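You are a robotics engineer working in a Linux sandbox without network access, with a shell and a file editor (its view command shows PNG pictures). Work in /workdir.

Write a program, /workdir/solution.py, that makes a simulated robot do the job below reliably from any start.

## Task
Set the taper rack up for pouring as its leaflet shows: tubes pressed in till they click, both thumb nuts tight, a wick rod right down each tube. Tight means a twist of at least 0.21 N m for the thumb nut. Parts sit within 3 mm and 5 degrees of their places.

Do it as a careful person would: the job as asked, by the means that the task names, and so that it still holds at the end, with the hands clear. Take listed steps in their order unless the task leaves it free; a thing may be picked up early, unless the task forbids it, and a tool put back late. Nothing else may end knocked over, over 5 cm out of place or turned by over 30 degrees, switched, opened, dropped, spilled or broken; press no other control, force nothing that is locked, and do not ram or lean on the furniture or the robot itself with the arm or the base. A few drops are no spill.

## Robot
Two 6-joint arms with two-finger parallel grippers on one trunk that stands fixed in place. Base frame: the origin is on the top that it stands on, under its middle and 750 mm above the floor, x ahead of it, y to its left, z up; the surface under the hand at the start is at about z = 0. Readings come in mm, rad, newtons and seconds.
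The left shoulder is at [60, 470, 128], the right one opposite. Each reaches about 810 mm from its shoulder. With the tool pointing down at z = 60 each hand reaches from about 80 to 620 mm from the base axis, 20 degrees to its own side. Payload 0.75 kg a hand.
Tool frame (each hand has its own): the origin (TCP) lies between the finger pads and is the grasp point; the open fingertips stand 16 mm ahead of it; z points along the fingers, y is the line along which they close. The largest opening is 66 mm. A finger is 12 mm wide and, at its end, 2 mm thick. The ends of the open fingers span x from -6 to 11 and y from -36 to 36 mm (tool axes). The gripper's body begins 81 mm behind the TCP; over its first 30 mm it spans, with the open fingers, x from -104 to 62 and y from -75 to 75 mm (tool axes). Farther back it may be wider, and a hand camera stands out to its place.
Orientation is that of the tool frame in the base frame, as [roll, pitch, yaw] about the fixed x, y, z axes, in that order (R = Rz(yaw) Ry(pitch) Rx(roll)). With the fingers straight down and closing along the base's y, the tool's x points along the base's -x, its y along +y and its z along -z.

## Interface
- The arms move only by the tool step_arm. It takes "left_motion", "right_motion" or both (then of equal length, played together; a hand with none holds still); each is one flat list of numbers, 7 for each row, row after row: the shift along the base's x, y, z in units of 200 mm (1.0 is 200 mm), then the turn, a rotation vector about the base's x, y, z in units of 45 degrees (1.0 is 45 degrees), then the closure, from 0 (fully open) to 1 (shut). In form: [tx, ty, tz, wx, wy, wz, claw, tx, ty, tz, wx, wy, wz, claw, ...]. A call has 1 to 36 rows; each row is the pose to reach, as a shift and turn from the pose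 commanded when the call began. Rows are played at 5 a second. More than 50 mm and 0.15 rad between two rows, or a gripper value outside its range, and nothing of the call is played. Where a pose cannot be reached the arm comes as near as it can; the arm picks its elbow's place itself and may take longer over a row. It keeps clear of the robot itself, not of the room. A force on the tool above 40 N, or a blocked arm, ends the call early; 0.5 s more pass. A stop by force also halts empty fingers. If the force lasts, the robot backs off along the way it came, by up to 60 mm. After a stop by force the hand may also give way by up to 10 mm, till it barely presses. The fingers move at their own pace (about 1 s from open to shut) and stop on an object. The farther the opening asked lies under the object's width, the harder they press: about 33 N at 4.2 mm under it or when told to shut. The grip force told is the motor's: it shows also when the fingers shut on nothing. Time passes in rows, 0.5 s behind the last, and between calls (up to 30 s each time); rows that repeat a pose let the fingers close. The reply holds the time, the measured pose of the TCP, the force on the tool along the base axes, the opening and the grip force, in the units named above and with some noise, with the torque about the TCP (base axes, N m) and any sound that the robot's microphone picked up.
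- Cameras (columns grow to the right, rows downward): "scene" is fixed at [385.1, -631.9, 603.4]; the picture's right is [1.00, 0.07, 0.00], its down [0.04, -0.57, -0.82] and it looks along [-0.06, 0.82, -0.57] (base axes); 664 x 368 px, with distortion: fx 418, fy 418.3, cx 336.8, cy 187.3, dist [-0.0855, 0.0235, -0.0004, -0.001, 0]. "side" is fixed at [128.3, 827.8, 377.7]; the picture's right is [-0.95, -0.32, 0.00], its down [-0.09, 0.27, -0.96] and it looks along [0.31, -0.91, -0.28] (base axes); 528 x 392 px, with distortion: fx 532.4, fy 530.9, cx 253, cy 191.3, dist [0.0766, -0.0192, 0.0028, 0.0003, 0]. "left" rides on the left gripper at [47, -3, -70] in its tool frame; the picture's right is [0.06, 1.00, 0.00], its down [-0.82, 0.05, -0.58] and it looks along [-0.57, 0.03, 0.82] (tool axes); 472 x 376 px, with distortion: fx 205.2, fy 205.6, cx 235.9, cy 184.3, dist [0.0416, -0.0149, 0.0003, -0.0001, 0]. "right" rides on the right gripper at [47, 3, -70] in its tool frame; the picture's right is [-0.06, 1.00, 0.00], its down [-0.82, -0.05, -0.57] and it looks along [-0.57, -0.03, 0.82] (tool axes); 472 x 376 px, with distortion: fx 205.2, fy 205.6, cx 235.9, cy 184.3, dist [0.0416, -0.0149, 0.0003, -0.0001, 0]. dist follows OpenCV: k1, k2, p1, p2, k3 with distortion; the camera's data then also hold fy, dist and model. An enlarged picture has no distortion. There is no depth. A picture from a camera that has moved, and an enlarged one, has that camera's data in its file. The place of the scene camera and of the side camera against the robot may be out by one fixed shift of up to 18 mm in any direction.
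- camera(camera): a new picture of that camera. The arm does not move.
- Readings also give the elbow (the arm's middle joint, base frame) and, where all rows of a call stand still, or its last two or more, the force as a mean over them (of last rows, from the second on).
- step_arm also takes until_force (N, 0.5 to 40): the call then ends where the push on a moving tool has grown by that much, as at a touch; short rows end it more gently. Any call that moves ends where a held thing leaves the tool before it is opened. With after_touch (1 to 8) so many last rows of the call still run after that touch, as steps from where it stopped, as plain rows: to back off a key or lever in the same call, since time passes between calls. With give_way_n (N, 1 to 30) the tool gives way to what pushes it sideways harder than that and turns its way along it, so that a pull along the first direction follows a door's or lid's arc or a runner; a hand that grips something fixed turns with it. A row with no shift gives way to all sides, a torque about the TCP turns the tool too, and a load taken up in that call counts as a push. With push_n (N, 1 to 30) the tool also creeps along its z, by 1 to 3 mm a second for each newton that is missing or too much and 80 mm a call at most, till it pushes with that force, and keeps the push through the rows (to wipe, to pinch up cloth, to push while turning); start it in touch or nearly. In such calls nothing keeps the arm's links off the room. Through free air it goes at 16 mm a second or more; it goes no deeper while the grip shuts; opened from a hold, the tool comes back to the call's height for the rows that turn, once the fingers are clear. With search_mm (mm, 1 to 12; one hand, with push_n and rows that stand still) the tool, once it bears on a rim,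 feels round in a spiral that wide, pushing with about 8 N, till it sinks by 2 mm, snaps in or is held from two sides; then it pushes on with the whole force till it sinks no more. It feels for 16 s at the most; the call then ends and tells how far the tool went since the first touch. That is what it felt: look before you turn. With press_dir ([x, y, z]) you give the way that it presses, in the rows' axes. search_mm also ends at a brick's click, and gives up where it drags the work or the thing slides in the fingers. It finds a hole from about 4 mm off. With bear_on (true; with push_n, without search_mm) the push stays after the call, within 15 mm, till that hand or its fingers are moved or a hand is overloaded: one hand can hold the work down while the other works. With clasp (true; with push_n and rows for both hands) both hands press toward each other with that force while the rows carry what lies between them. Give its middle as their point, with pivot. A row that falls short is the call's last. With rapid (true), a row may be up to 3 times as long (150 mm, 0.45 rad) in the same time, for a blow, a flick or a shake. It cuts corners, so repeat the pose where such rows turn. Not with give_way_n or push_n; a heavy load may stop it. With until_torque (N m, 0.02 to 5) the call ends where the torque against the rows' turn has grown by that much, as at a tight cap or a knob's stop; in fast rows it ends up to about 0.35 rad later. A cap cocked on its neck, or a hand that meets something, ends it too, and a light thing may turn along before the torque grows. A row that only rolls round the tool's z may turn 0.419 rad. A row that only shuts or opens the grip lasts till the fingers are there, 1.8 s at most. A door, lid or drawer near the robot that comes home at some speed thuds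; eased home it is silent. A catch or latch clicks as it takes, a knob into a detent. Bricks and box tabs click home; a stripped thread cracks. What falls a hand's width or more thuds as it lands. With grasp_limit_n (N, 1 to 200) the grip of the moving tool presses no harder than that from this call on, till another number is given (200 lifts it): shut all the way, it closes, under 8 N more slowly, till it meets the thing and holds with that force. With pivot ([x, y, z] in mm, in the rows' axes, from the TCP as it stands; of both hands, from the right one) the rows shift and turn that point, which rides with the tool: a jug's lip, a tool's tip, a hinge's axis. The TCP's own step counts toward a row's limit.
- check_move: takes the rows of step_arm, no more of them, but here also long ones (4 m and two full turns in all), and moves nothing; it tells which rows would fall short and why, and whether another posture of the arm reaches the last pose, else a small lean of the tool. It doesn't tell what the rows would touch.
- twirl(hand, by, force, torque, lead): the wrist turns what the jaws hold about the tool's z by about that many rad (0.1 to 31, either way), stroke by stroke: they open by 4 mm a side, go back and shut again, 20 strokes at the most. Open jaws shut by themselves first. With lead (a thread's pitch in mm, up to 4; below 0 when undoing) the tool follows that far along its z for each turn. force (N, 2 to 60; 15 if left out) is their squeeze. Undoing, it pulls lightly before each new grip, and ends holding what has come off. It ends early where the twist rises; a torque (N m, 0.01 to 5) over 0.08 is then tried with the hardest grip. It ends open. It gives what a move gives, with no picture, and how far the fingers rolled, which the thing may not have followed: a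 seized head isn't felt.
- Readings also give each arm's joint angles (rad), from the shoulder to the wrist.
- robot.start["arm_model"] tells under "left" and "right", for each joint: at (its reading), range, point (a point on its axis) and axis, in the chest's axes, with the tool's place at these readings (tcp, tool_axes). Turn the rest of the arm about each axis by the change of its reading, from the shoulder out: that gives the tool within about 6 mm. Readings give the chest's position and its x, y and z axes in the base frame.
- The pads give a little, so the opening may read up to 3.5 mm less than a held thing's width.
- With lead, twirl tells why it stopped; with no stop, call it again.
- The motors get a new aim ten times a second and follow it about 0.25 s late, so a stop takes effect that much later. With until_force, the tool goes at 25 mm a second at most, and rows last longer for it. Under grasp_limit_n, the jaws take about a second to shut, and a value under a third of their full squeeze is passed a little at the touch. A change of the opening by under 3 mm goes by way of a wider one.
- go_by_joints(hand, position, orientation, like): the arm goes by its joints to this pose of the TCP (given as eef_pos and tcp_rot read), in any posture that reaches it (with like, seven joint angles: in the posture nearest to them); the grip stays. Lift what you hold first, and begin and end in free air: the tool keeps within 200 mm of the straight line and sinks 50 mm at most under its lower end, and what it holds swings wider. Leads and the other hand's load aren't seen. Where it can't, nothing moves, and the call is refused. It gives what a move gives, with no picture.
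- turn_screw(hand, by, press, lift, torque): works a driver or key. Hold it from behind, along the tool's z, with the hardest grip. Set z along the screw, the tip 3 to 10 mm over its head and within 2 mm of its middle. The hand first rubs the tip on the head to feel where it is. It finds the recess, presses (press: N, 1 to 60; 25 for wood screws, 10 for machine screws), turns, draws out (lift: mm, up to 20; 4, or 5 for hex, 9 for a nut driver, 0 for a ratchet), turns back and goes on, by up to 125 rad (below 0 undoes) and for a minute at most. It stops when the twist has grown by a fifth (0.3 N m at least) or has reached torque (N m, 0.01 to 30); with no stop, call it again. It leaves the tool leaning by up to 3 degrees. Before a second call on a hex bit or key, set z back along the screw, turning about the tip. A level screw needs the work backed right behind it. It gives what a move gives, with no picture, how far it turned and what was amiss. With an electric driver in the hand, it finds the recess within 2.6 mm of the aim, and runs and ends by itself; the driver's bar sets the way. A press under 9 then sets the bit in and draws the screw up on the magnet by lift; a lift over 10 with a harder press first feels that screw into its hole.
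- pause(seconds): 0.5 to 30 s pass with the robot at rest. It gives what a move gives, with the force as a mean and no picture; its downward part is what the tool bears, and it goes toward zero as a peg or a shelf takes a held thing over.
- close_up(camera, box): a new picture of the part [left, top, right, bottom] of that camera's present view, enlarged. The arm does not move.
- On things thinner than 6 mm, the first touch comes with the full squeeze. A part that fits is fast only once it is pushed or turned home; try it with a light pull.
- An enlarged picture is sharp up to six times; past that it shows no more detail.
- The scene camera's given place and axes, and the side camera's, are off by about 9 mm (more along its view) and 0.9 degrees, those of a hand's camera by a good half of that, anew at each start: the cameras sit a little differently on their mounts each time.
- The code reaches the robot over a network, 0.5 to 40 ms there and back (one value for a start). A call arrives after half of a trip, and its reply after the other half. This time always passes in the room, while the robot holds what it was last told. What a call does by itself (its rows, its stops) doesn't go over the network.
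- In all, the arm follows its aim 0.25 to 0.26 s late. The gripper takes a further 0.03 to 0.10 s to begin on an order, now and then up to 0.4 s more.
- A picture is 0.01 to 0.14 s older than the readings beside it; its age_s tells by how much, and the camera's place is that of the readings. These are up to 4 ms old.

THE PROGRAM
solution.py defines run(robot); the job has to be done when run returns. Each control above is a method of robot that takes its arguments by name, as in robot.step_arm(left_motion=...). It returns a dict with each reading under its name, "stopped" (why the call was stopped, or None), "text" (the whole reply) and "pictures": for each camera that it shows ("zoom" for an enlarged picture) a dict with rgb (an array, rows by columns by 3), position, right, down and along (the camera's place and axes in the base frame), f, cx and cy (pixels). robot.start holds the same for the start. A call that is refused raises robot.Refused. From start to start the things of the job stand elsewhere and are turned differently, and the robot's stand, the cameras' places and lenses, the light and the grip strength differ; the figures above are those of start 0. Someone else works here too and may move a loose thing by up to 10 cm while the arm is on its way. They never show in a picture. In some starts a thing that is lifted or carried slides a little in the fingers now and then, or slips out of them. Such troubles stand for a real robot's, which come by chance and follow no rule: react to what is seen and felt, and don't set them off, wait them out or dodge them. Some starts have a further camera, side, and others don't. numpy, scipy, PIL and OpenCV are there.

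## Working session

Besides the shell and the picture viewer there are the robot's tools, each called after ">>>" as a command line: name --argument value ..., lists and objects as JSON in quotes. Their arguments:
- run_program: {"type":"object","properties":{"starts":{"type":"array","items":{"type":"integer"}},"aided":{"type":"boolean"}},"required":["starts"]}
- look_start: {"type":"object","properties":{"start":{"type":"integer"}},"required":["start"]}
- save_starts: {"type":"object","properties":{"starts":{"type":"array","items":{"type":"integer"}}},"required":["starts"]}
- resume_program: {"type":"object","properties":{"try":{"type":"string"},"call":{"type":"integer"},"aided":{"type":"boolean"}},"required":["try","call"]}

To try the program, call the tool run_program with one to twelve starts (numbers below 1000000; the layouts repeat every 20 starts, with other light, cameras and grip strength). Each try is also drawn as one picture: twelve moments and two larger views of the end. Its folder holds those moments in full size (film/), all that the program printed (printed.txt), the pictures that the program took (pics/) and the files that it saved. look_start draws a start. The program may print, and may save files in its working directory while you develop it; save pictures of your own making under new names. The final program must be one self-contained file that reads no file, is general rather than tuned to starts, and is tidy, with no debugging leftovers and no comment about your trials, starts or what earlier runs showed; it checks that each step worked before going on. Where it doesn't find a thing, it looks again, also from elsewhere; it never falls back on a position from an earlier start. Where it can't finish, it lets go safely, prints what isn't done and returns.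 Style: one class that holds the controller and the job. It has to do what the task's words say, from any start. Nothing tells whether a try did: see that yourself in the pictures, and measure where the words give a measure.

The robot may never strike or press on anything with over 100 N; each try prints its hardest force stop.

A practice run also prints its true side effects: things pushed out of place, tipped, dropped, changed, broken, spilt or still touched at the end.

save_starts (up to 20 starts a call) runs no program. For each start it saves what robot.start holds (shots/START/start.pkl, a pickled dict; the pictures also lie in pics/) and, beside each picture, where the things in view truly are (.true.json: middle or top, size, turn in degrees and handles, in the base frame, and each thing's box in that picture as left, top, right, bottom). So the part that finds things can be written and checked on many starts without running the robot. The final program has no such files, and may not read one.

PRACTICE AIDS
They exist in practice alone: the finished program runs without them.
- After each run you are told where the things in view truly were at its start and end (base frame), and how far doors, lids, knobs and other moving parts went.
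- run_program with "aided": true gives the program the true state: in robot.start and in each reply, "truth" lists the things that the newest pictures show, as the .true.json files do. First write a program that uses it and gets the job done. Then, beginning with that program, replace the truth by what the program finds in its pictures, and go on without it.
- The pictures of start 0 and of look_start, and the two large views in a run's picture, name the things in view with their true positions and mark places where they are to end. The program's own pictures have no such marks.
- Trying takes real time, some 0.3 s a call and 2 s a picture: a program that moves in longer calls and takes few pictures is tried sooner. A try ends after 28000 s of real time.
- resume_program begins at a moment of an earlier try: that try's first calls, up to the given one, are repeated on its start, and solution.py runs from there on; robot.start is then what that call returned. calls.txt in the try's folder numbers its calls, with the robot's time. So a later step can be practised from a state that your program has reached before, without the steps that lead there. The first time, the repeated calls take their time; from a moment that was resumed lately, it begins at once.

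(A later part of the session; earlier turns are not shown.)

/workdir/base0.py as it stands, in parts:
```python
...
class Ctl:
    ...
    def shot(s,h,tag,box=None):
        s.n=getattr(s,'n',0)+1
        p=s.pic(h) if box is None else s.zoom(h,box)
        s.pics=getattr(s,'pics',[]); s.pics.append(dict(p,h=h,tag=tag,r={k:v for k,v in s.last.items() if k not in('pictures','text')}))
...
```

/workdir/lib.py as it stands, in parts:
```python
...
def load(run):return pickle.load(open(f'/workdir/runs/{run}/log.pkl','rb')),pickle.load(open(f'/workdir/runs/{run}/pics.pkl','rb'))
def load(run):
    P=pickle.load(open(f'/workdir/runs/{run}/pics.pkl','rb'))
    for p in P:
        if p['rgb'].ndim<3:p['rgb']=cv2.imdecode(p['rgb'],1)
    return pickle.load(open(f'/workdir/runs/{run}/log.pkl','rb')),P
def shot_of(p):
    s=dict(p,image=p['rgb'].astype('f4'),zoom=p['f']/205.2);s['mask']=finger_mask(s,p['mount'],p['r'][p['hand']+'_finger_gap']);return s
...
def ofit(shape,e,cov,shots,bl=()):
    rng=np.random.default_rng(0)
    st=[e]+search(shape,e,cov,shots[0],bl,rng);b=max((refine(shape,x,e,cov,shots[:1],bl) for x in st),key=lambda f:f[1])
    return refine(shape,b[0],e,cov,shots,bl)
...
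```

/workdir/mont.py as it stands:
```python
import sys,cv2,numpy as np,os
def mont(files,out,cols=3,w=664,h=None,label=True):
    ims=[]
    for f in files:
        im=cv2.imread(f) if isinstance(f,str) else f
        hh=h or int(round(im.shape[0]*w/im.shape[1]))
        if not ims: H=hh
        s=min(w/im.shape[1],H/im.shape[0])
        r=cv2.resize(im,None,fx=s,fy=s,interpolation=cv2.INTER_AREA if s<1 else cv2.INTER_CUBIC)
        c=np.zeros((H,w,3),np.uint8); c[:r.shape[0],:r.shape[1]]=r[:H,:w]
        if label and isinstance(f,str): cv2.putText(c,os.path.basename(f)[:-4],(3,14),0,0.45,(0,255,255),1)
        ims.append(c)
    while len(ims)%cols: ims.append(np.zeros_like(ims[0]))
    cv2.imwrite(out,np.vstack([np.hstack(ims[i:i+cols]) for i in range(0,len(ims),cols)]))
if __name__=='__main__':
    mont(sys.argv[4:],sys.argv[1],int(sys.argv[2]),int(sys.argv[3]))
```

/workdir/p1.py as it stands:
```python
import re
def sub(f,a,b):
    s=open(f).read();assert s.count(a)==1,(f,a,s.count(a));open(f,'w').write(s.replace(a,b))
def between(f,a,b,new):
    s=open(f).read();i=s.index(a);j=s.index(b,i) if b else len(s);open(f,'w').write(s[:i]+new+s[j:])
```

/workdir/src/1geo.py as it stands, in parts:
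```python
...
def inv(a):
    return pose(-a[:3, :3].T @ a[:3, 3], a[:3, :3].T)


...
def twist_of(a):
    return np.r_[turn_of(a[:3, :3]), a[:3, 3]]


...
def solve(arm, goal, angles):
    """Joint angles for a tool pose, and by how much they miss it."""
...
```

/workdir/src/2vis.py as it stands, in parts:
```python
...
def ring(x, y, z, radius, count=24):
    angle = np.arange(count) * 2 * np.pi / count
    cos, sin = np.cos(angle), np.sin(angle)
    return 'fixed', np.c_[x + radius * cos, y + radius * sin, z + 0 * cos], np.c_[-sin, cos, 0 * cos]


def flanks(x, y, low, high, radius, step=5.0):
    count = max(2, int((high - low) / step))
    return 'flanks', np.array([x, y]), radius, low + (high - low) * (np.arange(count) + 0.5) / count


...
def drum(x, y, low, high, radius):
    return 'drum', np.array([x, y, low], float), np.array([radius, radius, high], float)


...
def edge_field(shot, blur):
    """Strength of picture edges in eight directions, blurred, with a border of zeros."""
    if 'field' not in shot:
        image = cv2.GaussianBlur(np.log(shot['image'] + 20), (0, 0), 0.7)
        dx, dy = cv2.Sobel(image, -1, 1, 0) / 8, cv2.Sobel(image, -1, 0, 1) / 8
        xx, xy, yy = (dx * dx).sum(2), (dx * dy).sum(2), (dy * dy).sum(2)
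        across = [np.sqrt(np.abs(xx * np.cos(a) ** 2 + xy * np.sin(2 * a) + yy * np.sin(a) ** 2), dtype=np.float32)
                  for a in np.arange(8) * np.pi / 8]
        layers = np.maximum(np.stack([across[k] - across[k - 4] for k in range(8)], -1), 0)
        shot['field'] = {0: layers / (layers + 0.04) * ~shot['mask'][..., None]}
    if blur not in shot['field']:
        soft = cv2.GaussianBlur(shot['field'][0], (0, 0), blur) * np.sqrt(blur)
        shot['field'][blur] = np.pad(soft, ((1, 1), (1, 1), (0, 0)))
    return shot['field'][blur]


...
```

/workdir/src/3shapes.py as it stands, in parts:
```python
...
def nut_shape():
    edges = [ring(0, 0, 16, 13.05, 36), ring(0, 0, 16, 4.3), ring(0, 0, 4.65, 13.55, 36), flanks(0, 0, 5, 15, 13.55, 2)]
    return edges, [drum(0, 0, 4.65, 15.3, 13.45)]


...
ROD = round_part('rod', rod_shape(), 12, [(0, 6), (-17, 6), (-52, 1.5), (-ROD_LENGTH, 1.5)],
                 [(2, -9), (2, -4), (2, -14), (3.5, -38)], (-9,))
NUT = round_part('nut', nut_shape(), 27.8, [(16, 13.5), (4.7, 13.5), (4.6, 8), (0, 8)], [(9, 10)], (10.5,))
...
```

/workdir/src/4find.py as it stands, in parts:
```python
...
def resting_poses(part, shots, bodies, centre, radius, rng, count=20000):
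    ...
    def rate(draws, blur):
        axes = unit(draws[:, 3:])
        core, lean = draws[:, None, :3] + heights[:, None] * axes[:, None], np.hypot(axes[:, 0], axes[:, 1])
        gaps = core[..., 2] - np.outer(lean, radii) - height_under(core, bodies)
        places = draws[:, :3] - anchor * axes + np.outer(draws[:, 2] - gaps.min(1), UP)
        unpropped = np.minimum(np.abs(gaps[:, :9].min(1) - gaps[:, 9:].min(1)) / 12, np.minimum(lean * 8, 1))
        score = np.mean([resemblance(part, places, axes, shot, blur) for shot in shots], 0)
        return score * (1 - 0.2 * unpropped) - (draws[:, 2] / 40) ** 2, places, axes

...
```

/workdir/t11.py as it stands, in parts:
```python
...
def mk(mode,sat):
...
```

View /workdir/pics/m.png

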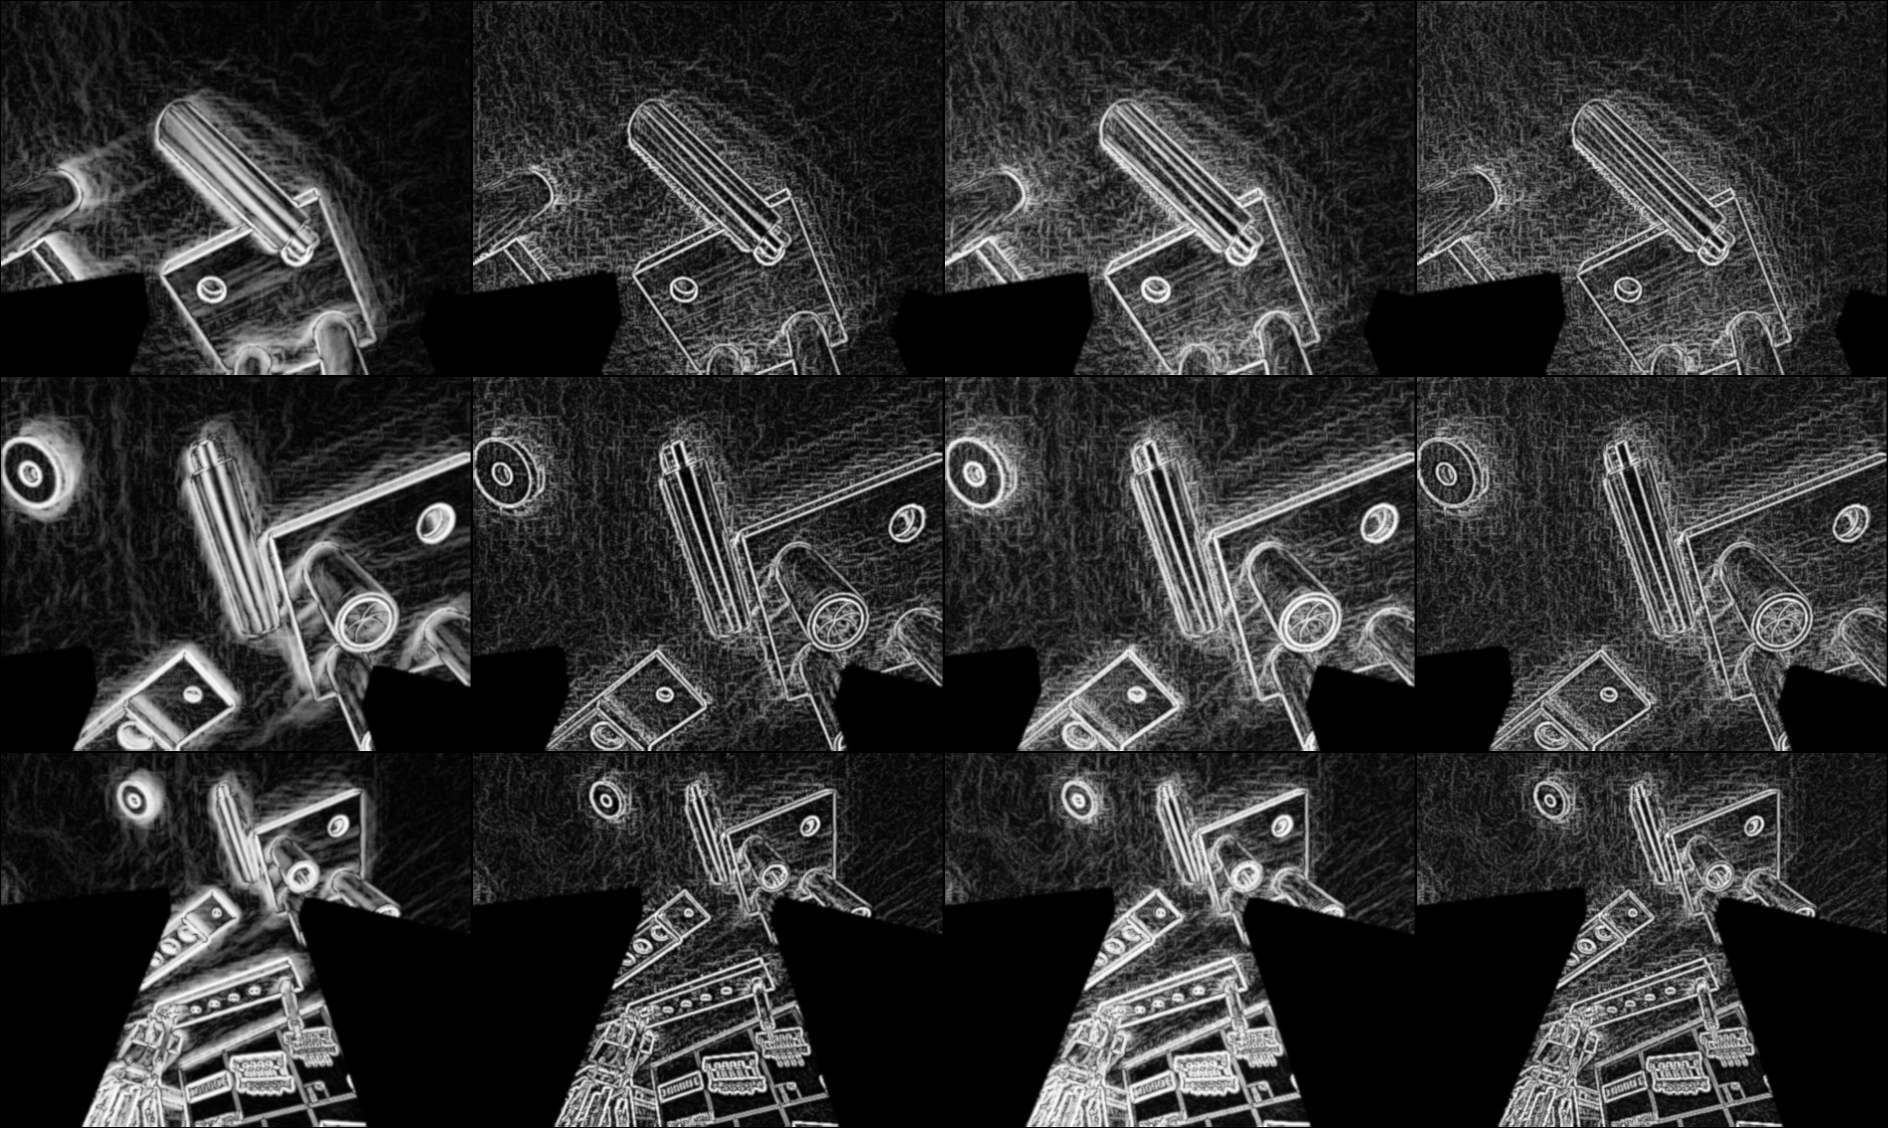

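```bash
cd /workdir; export OMP_NUM_THREADS=1 OPENBLAS_NUM_THREADS=1; cat > reg.py <<'E'
from lib import *
import lib,t11
def cases(runs):
    for run in runs:
        L,P=load(run);P={p['n']:p for p in P}
        for f in pickle.load(open(f'runs/{run}/fits.pkl','rb')):
            if f['who']=='calibrate':continue
            yield run,f,[shot_of(P[n]) for n in f['ns']]
if __name__=='__main__':
  lib.edge_field=t11.mk(1,float(sys.argv[1]));out=[]
  for run,f,sh in cases(sys.argv[2:]):
    g=ofit(f['shape'],f['expected'],f['cov'],sh,f['blockers']);d=twist_of(inv(f['seen'])@g[0]);out.append((f['share'],g[1]))
    if abs(g[1]-f['share'])>.04 and max(g[1],f['share'])>.45:print(run,f['ns'],f['who'],len(f['shape'][0]),'%.2f -> %.2f'%(f['share'],g[1]),d*[57,57,57,1,1,1])
  print(np.mean(out,0),len(out))
E
(python3 reg.py 0.015 018_start21 018_start26 018_start30 > /tmp/a.txt & python3 reg.py 0.015 018_start32 018_start33 018_start35 > /tmp/b.txt; wait; cat /tmp/a.txt /tmp/b.txt)
```

```text
018_start26 [247] locate 68 0.43 -> 0.49 [-0.15 -0.14 -0.07 40.19 -0.12 -0.82]
018_start26 [255] locate 68 0.41 -> 0.49 [-0.18 -0.05 -1.52 39.94  1.66 -0.67]
018_start26 [263] locate 68 0.39 -> 0.47 [-0.43 -0.09 -1.34 39.24  1.12 -0.28]
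018_start26 [283] locate 68 0.48 -> 0.40 [  0.29   0.08   1.3  -40.51  -2.11   0.79]
018_start26 [337] locate 68 0.43 -> 0.55 [-0.46 -0.12 -1.96 -2.83  3.52  0.  ]
018_start26 [369] locate 68 0.59 -> 0.47 [-0.34 -0.33  0.1  -1.47  0.09  0.52]
018_start26 [396] locate 68 0.43 -> 0.51 [-0.21  0.54 -2.3  37.14  3.26 -2.87]
018_start26 [430] locate 68 0.42 -> 0.56 [-0.03 -0.06 -1.51 -5.11  4.96 -0.34]
018_start26 [467] locate 68 0.41 -> 0.47 [-0.26 -0.06 -1.24 39.76  1.09 -0.48]
018_start26 [495] locate 68 0.46 -> 0.37 [ -0.27  -0.05   1.34 -39.97  -1.34  -0.81]
018_start26 [499] locate 68 0.36 -> 0.49 [ 0.04 -0.04 -0.82 39.97  0.72 -0.4 ]
018_start26 [559] locate 68 0.46 -> 0.39 [ 0.08  0.09 -2.09 79.59 -1.31 -0.66]
018_start26 [596] locate 68 0.41 -> 0.48 [-0.26  0.08 -1.19 39.47  1.06  0.48]
018_start26 [620] locate 68 0.44 -> 0.49 [-0.23  0.04 -1.02 39.32  0.62 -0.14]
018_start26 [644] locate 68 0.40 -> 0.49 [-0.19 -0.09 -1.24 40.21  1.2  -0.65]
018_start26 [652] locate 68 0.39 -> 0.47 [-0.28 -0.06 -1.24 40.25  1.15 -0.46]
018_start26 [698] locate 68 0.38 -> 0.59 [ -0.26   0.09  -1.27 -42.25   3.95  -0.76]
018_start26 [710] locate 68 0.43 -> 0.56 [-0.24  0.31 -2.26 37.23  3.28 -2.21]
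[0.6 0.6] 382
018_start32 [404] spot 6 0.77 -> 0.83 [-0.47 -0.32  0.   -0.38  0.37  0.54]
018_start32 [418, 420] check_load 6 0.68 -> 0.72 [-1.59 -3.12 -0.01 -1.27  0.6   1.78]
018_start35 [380] spot 6 0.78 -> 0.83 [0.21 0.3  0.   0.16 0.06 0.43]
018_start35 [433] spot 6 0.45 -> 0.52 [-0.45  0.52  0.    0.49  0.41  0.91]
[0.73 0.73] 254
```

```bash
cd /workdir; export OMP_NUM_THREADS=1 OPENBLAS_NUM_THREADS=1; cat > p3.py <<'E'
from p1 import *
f='src/2vis.py'
sub(f,"""        shot['field'] = {0: layers / (layers + 0.04) *""","""        layers = np.maximum(layers - cv2.GaussianBlur(layers, (0, 0), 2), 0)
        shot['field'] = {0: layers / (layers + 0.015) *""")
sub(f,"Strength of picture edges in","Strength of sharp picture edges in")
f='src/4find.py'
sub(f,"        return score * (1 - 0.2 * unpropped) - (draws[:, 2] / 40) ** 2, places, axes","""        on_its_head = (axes[:, 2] < -0.85) & (part is not NUT)
        return score * (1 - 0.2 * unpropped - on_its_head) * (1 - (draws[:, 2] / 25) ** 2), places, axes""")
f='src/3shapes.py'
sub(f,"[(2, -9), (2, -4), (2, -14), (3.5, -38)]","[(2, -9), (2, -4), (2, -14), (3, -36), (3, -41)]")
sub(f,"""flanks(0, 0, 5, 15, 13.55, 2)]
    return edges, [drum(0, 0, 4.65, 15.3, 13.45)]""","""flanks(0, 0, 5, 15, 13.55, 2),
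             ring(0, 0, 0, 8), ring(0, 0, 0, 4.3), flanks(0, 0, 0, 4.6, 8, 2)]
    return edges, [drum(0, 0, 4.65, 15.3, 13.45), drum(0, 0, 0, 4.65, 8)]""")
E
python3 p3.py; python3 t10.py
```

```text
019_start3 tube 3.3s
   0.289 [373.   317.44  21.74] tilt 103 head -155  -> 0.81 [375.99 311.2   25.48] tilt 104 head -151 0.47
   0.287 [367.5  319.    11.98] tilt 90 head -145  -> 0.50 [372.73 314.51  13.97] tilt 90 head -142 0.15
   0.249 [372.92 317.57  22.63] tilt 67 head 29  -> 0.68 [375.2  311.36  27.8 ] tilt 71 head 30 0.37
   0.243 [372.48 318.36  55.26] tilt 122 head 25  -> 0.58 [374.32 315.53  53.52] tilt 121 head 21 0.23
   0.224 [369.07 318.17  30.79] tilt 87 head 24  -> 0.66 [375.68 311.92  29.17] tilt 85 head 27 0.35
019_start3 tube 3.0s
   0.386 [343.78 218.73  51.12] tilt 0 head 35  -> 0.60 [343.41 218.75  51.34] tilt 2 head 54 0.08
   0.269 [373.56 318.41  23.92] tilt 104 head -155  -> 0.84 [375.82 311.26  26.03] tilt 105 head -151 0.48
   0.264 [376.77 317.2   22.56] tilt 69 head 22  -> 0.69 [374.51 311.1   28.33] tilt 74 head 29 0.38
   0.221 [482.91 255.7   70.65] tilt 1 head 140  -> 0.00 [482.91 255.7   70.65] tilt 1 head 140 0.00
   0.211 [524.24 203.22  16.06] tilt 84 head 103  -> 0.00 [524.24 203.22  16.06] tilt 84 head 103 0.00
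019_start17 tube 2.8s
   0.385 [223.82 268.4    8.9 ] tilt 88 head -28  -> 0.89 [225.38 273.17  11.16] tilt 89 head -27 0.42
   0.369 [240.38 323.71  11.96] tilt 89 head -116  -> 0.58 [240.6  323.13  12.04] tilt 89 head -117 0.43
   0.348 [222.46 267.58  13.47] tilt 90 head 155  -> 0.81 [226.61 272.68  13.62] tilt 90 head 153 0.31
   0.321 [260.83 299.64  67.79] tilt 2 head -137  -> 0.88 [263.   299.52  61.96] tilt 0 head 174 0.36
   0.297 [223.34 266.95  17.97] tilt 102 head -25  -> 0.76 [225.93 273.13  16.49] tilt 99 head -27 0.36
019_start17 tube 2.9s
   0.355 [223.29 266.96   8.63] tilt 91 head -28  -> 0.88 [225.37 273.18  11.28] tilt 89 head -27 0.42
   0.296 [233.38 266.21  14.45] tilt 87 head 153  -> 0.78 [235.12 268.2   11.51] tilt 90 head 153 0.36
   0.256 [237.24 316.51  15.1 ] tilt 83 head -118  -> 0.59 [233.98 310.79  14.78] tilt 85 head -117 0.35
   0.254 [228.85 279.81   9.16] tilt 91 head 156  -> 0.75 [226.67 272.55  11.72] tilt 92 head 153 0.34
   0.246 [223.04 282.17  13.88] tilt 94 head -25  -> 0.88 [225.26 273.35  12.76] tilt 90 head -27 0.39
019_start3 rod 3.3s
   0.350 [ 338.66 -115.32   17.66] tilt 97 head -126  -> 0.82 [ 338.   -115.43   18.  ] tilt 99 head -128 0.44
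   0.337 [ 316.89 -185.1     8.03] tilt 88 head -116  -> 0.78 [ 317.06 -184.59    7.48] tilt 87 head -117 0.35
   0.308 [ 445.77 -142.18   50.08] tilt 45 head 179  -> 0.22 [ 441.83 -148.06   47.29] tilt 51 head -173 0.01
   0.294 [ 414.95 -134.82   73.65] tilt 12 head -147  -> 0.94 [ 414.3  -134.24   73.61] tilt 12 head -143 0.01
019_start17 rod 3.0s
   0.475 [ 367.41 -123.8    44.28] tilt 125 head 126  -> 0.92 [ 366.48 -122.4    43.27] tilt 125 head 126 0.58
   0.306 [ 422.92 -133.76   77.95] tilt 15 head -163  -> 0.78 [ 422.28 -133.86   77.73] tilt 14 head -163 0.47
   0.298 [ 445.38 -136.19   49.67] tilt 37 head -175  -> 0.60 [ 444.74 -134.37   49.29] tilt 36 head -173 0.14
   0.242 [317.74 -93.85  56.86] tilt 148 head 5  -> 0.49 [314.78 -92.25  57.07] tilt 150 head 7 0.16
   0.230 [ 435.09 -129.4    61.3 ] tilt 23 head -161  -> 0.70 [ 435.86 -128.37   62.26] tilt 25 head -160 0.35
019_start3 nut 2.9s
   0.403 [251.18 323.98  -4.23] tilt 0 head -10  -> 0.92 [251.36 324.42   1.72] tilt 1 head 18 0.60
   0.348 [251.33 324.27  16.14] tilt 179 head 107  -> 0.60 [252.65 323.27  14.13] tilt 178 head -25 0.40
019_start17 nut 2.7s
   0.578 [131.37 226.11   2.76] tilt 2 head 60  -> 0.94 [131.55 225.5    2.04] tilt 1 head 9 0.58
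   0.492 [244.05 268.76   9.9 ] tilt 75 head 65  -> 0.00 [244.05 268.76   9.9 ] tilt 75 head 65 0.00
   0.444 [131.83 226.01  17.81] tilt 179 head -101  -> 0.72 [131.82 225.77  19.42] tilt 177 head -94 0.44
```

```bash
cd /workdir; export OMP_NUM_THREADS=1 OPENBLAS_NUM_THREADS=1; python3 - <<'E'
from lib import *
import collections
R=collections.defaultdict(list)
for run in('018_start21','018_start30','018_start32','018_start33','018_start35','017_start0','017_start7'):
    for f in pickle.load(open(f'runs/{run}/fits.pkl','rb')):
        d=twist_of(inv(f['expected'])@f['seen']);chi=d@np.linalg.solve(f['cov'],d)
        if f['share']>.5:R[f['who'],len(f['shape'][0]) if f['who']!='locate' else 0].append((chi,f['share'],np.linalg.norm(d[3:])))
for k,v in R.items():v=np.array(v);print(k,len(v),'chi',np.percentile(v[:,0],[50,90,99,100]),'share',np.percentile(v[:,1],[0,10,50]),'mm',np.percentile(v[:,2],[50,90,100]))
E
cat rd.sh last.py; W=170 ./rd.sh 018_start32 '===== set_rod' | head -60
```

```text
('calibrate', 6) 14 chi [3.25 4.44 4.91 4.97] share [0.91 0.92 0.94] mm [ 6.91 13.52 14.68]
('locate', 0) 216 chi [ 0.59  2.75 13.34 20.78] share [0.62 0.74 0.86] mm [ 1.04  8.37 21.97]
('spot', 4) 146 chi [0.43 0.89 1.79 2.41] share [0.63 0.71 0.78] mm [0.62 1.21 2.76]
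('spot', 6) 103 chi [1.06 2.62 3.53 5.74] share [0.54 0.68 0.78] mm [2.35 3.82 4.74]
('spot', 22) 9 chi [0.29 6.14 7.79 7.97] share [0.77 0.81 0.86] mm [0.79 4.25 4.67]
('check_load', 4) 39 chi [ 0.09  0.34  9.06 13.44] share [0.69 0.75 0.8 ] mm [ 0.56  1.8  21.99]
('spot', 30) 13 chi [0.9  1.12 1.16 1.16] share [0.64 0.65 0.76] mm [0.85 1.54 1.69]
('check_load', 30) 6 chi [ 0.13  7.15 13.39 14.08] share [0.62 0.63 0.69] mm [0.38 0.45 0.47]
('check_load', 6) 21 chi [0.52 1.65 2.56 2.73] share [0.63 0.66 0.72] mm [0.8  1.25 2.25]
#!/bin/bash
# rd.sh run from_pattern to_pattern
sed -n "/$2/,/${3:-ZZZZ}/p" /workdir/runs/$1/out.txt | cut -c1-${W:-170}
from lib import *
# last.py [run] [first [count]] : montage of the pictures of a run
run=sys.argv[1];L,P=load(run);ns=[p['n'] for p in P];print(ns)
if len(sys.argv)>2:ns=[n for n in ns if n>=int(sys.argv[2])][:int((sys.argv+[9])[3])]
ims=show(run,ns[:12]);c=2 if len(ims)<5 else 3 if len(ims)<10 else 4
mont(ims,'pics/m.png',c,{2:640,3:500,4:420}[c])
#355 t652 ===== set_rod (60,)
#355 t652 CHECKPOINT set_rod60
#358 t661 locate right rod block True 0.93 [ 436.69 -125.42   77.72] moved [-0.04  0.03  0.02  0.86 -0.    0.39]
#358 t661   spot 0.77 [-0.84 -0.48 -0.   -1.08  1.42 -0.03]
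#358 t661   spot 0.87 [-1.52  1.05 -0.    1.94  2.61  0.11]
#358 t661   spot 0.76 [ 0.34  1.48  0.    2.81 -0.86  0.08]
#358 t661   spot 0.78 [-0.69 -0.33  0.   -0.71  1.06 -0.06]
#361 t667   spot 0.63 [-0.25 -0.41 -0.   -0.23  0.12  0.5 ]
#363 t672   settle 2 [ 0.11  0.61 -0.89] stretch 368 tilt 50
#365 t676   grasp miss [-0.08 -0.15  0.23 -1.03 -0.44 -0.77] held [-8.38  0.23 -5.98]
#366 t678   lift 45 [ 0.25 -0.03 -0.23  0.36  0.65 50.1 ] gap 8.0 grip 30.6 F [ 0.  -0.6 -1.5]
#370 t682 locate right rack True 0.77 [365.91  72.26  96.7 ] moved [ 0.17  0.06 -0.15 -1.52  0.67 -1.21]
#371 t682   load 0.72 [ 0.14 -0.66 -0.    0.19  0.15  0.88] tip [85.71 -1.34 76.48]
#375 t691   settle 2 [-1.09 -0.03  0.02] stretch 567 tilt 50
#376 t695   tip [ -2.66  -2.01 -67.22]
#378 t699   lift 45 [ 0.49 -0.32  0.36 -0.62  1.34 53.38] gap 26.2 grip 0.0 F [ 0.6  1.8 -2. ]
#379 t699   spot 0.50 [ 0.45 -1.03 -0.   -0.89  0.59  1.05]
rod height None
#379 t699 ===== press_tubes ()
#379 t699 ===== set_rod (20,)
#379 t699 CHECKPOINT set_rod20
#382 t703 locate right rod block True 0.95 [ 436.61 -124.96   77.48] moved [ 0.02  0.28 -0.45 -0.95  0.74  0.37]
#382 t703   spot 0.74 [-1.47 -0.65 -0.   -1.21  2.5  -0.04]
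#382 t703   spot 0.42 [ 4.96  5.27  0.    9.2  -8.57  0.17]
#382 t703   spot 0.77 [-0.51  2.37 -0.    4.16  0.99  0.04]
#382 t703   spot 0.81 [-1.31 -0.47 -0.   -0.73  2.33 -0.09]
#386 t708   spot 0.74 [ 0.01 -0.06  0.   -0.3   0.1   1.78]
#387 t711   settle 1 [0.29 0.53 0.13] stretch 418 tilt 40
#389 t715   grasp miss [-0.33 -0.08 -0.3   0.92 -1.79  1.28] held [-5.96  0.07 -7.4 ]
#390 t717   lift 45 [ 0.34 -0.2  -0.28  0.12  0.61 49.21] gap 10.1 grip 30.3 F [ 0.2  0.5 -2.5]
#394 t721 locate right rack True 0.80 [365.6   72.76  96.59] moved [-0.11  0.11 -0.09 -0.05 -0.06  0.25]
#395 t721   load 0.77 [ 0.84  0.02 -0.    0.29 -0.36 -0.84] tip [73.59  0.36 91.39]
#400 t731   settle 3 [ 0.42 -0.07 -0.74] stretch 571 tilt 40
#401 t736   tip [ -1.65  -1.57 -69.96]
#403 t739   lift 45 [ 0.75 -0.07  0.26 -1.07  1.48 54.82] gap 26.4 grip 0.1 F [-0.9 -1.1 -1.9]
#404 t739   spot 0.77 [-0.12 -0.71 -0.   -0.89  1.4   1.37]
rod height 1.3656669706584807
#404 t739 ===== press_tubes ()
#404 t739 ===== set_rod (-20,)
#404 t739 CHECKPOINT set_rod-20
#407 t743 locate right rod block True 0.95 [ 437.03 -124.49   77.43] moved [-0.01  0.26 -0.06 -0.66 -0.22  0.19]
#407 t743   spot 0.27 [  6.99  -0.52  -0.    -0.76 -12.15   0.35]
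#407 t743   spot 0.43 [ 4.18  4.61 -0.    8.08 -7.17  0.15]
#407 t743   spot 0.78 [-0.56  2.27  0.    3.99  1.1   0.02]
#407 t743   spot 0.78 [-1.26 -0.45  0.   -0.76  2.27 -0.08]
#411 t748   spot 0.70 [ 0.48 -0.37  0.   -1.19  0.07  0.9 ]
#412 t751   settle 1 [-0.35  0.52 -1.49] stretch 451 tilt 35
#414 t754   grasp miss [ 0.06  0.43 -0.19 -0.54 -1.05  0.4 ] held [-5.77  0.23 -7.62]
#415 t757   lift 45 [ 0.24 -0.28  0.26  0.4  -0.36 49.22] gap 7.9 grip 30.0 F [-0.1  1.  -2.6]
#419 t760 locate right rack True 0.76 [365.41  73.    96.65] moved [-0.08  0.07  0.06 -0.19 -0.05  0.05]
#420 t760   load 0.68 [ 0.69  1.82  0.    0.6   0.19 -0.17] tip [72.23 -3.3  91.48]
#427 t775   settle 5 [-0.28  1.1  -0.8 ] stretch 550 tilt 38
#428 t779   tip [ -2.04  -0.74 -68.37]
#430 t782   lift 45 [ 0.49 -0.27  0.65 -0.31  1.47 51.08] gap 26.1 grip 0.1 F [ 0.6  0.7 -2.1]
#431 t782   spot 0.54 [ 1.32 -1.08  0.   -0.69  0.52  1.08]
rod height 1.0824119355543473
#431 t782 ===== press_tubes ()
#431 t782 ===== set_rod (-60,)
#431 t782 CHECKPOINT set_rod-60
#434 t786 locate right rod block True 0.96 [ 436.73 -124.77   77.69] moved [-0.    0.07  0.29 -0.74  0.25  0.16]
```

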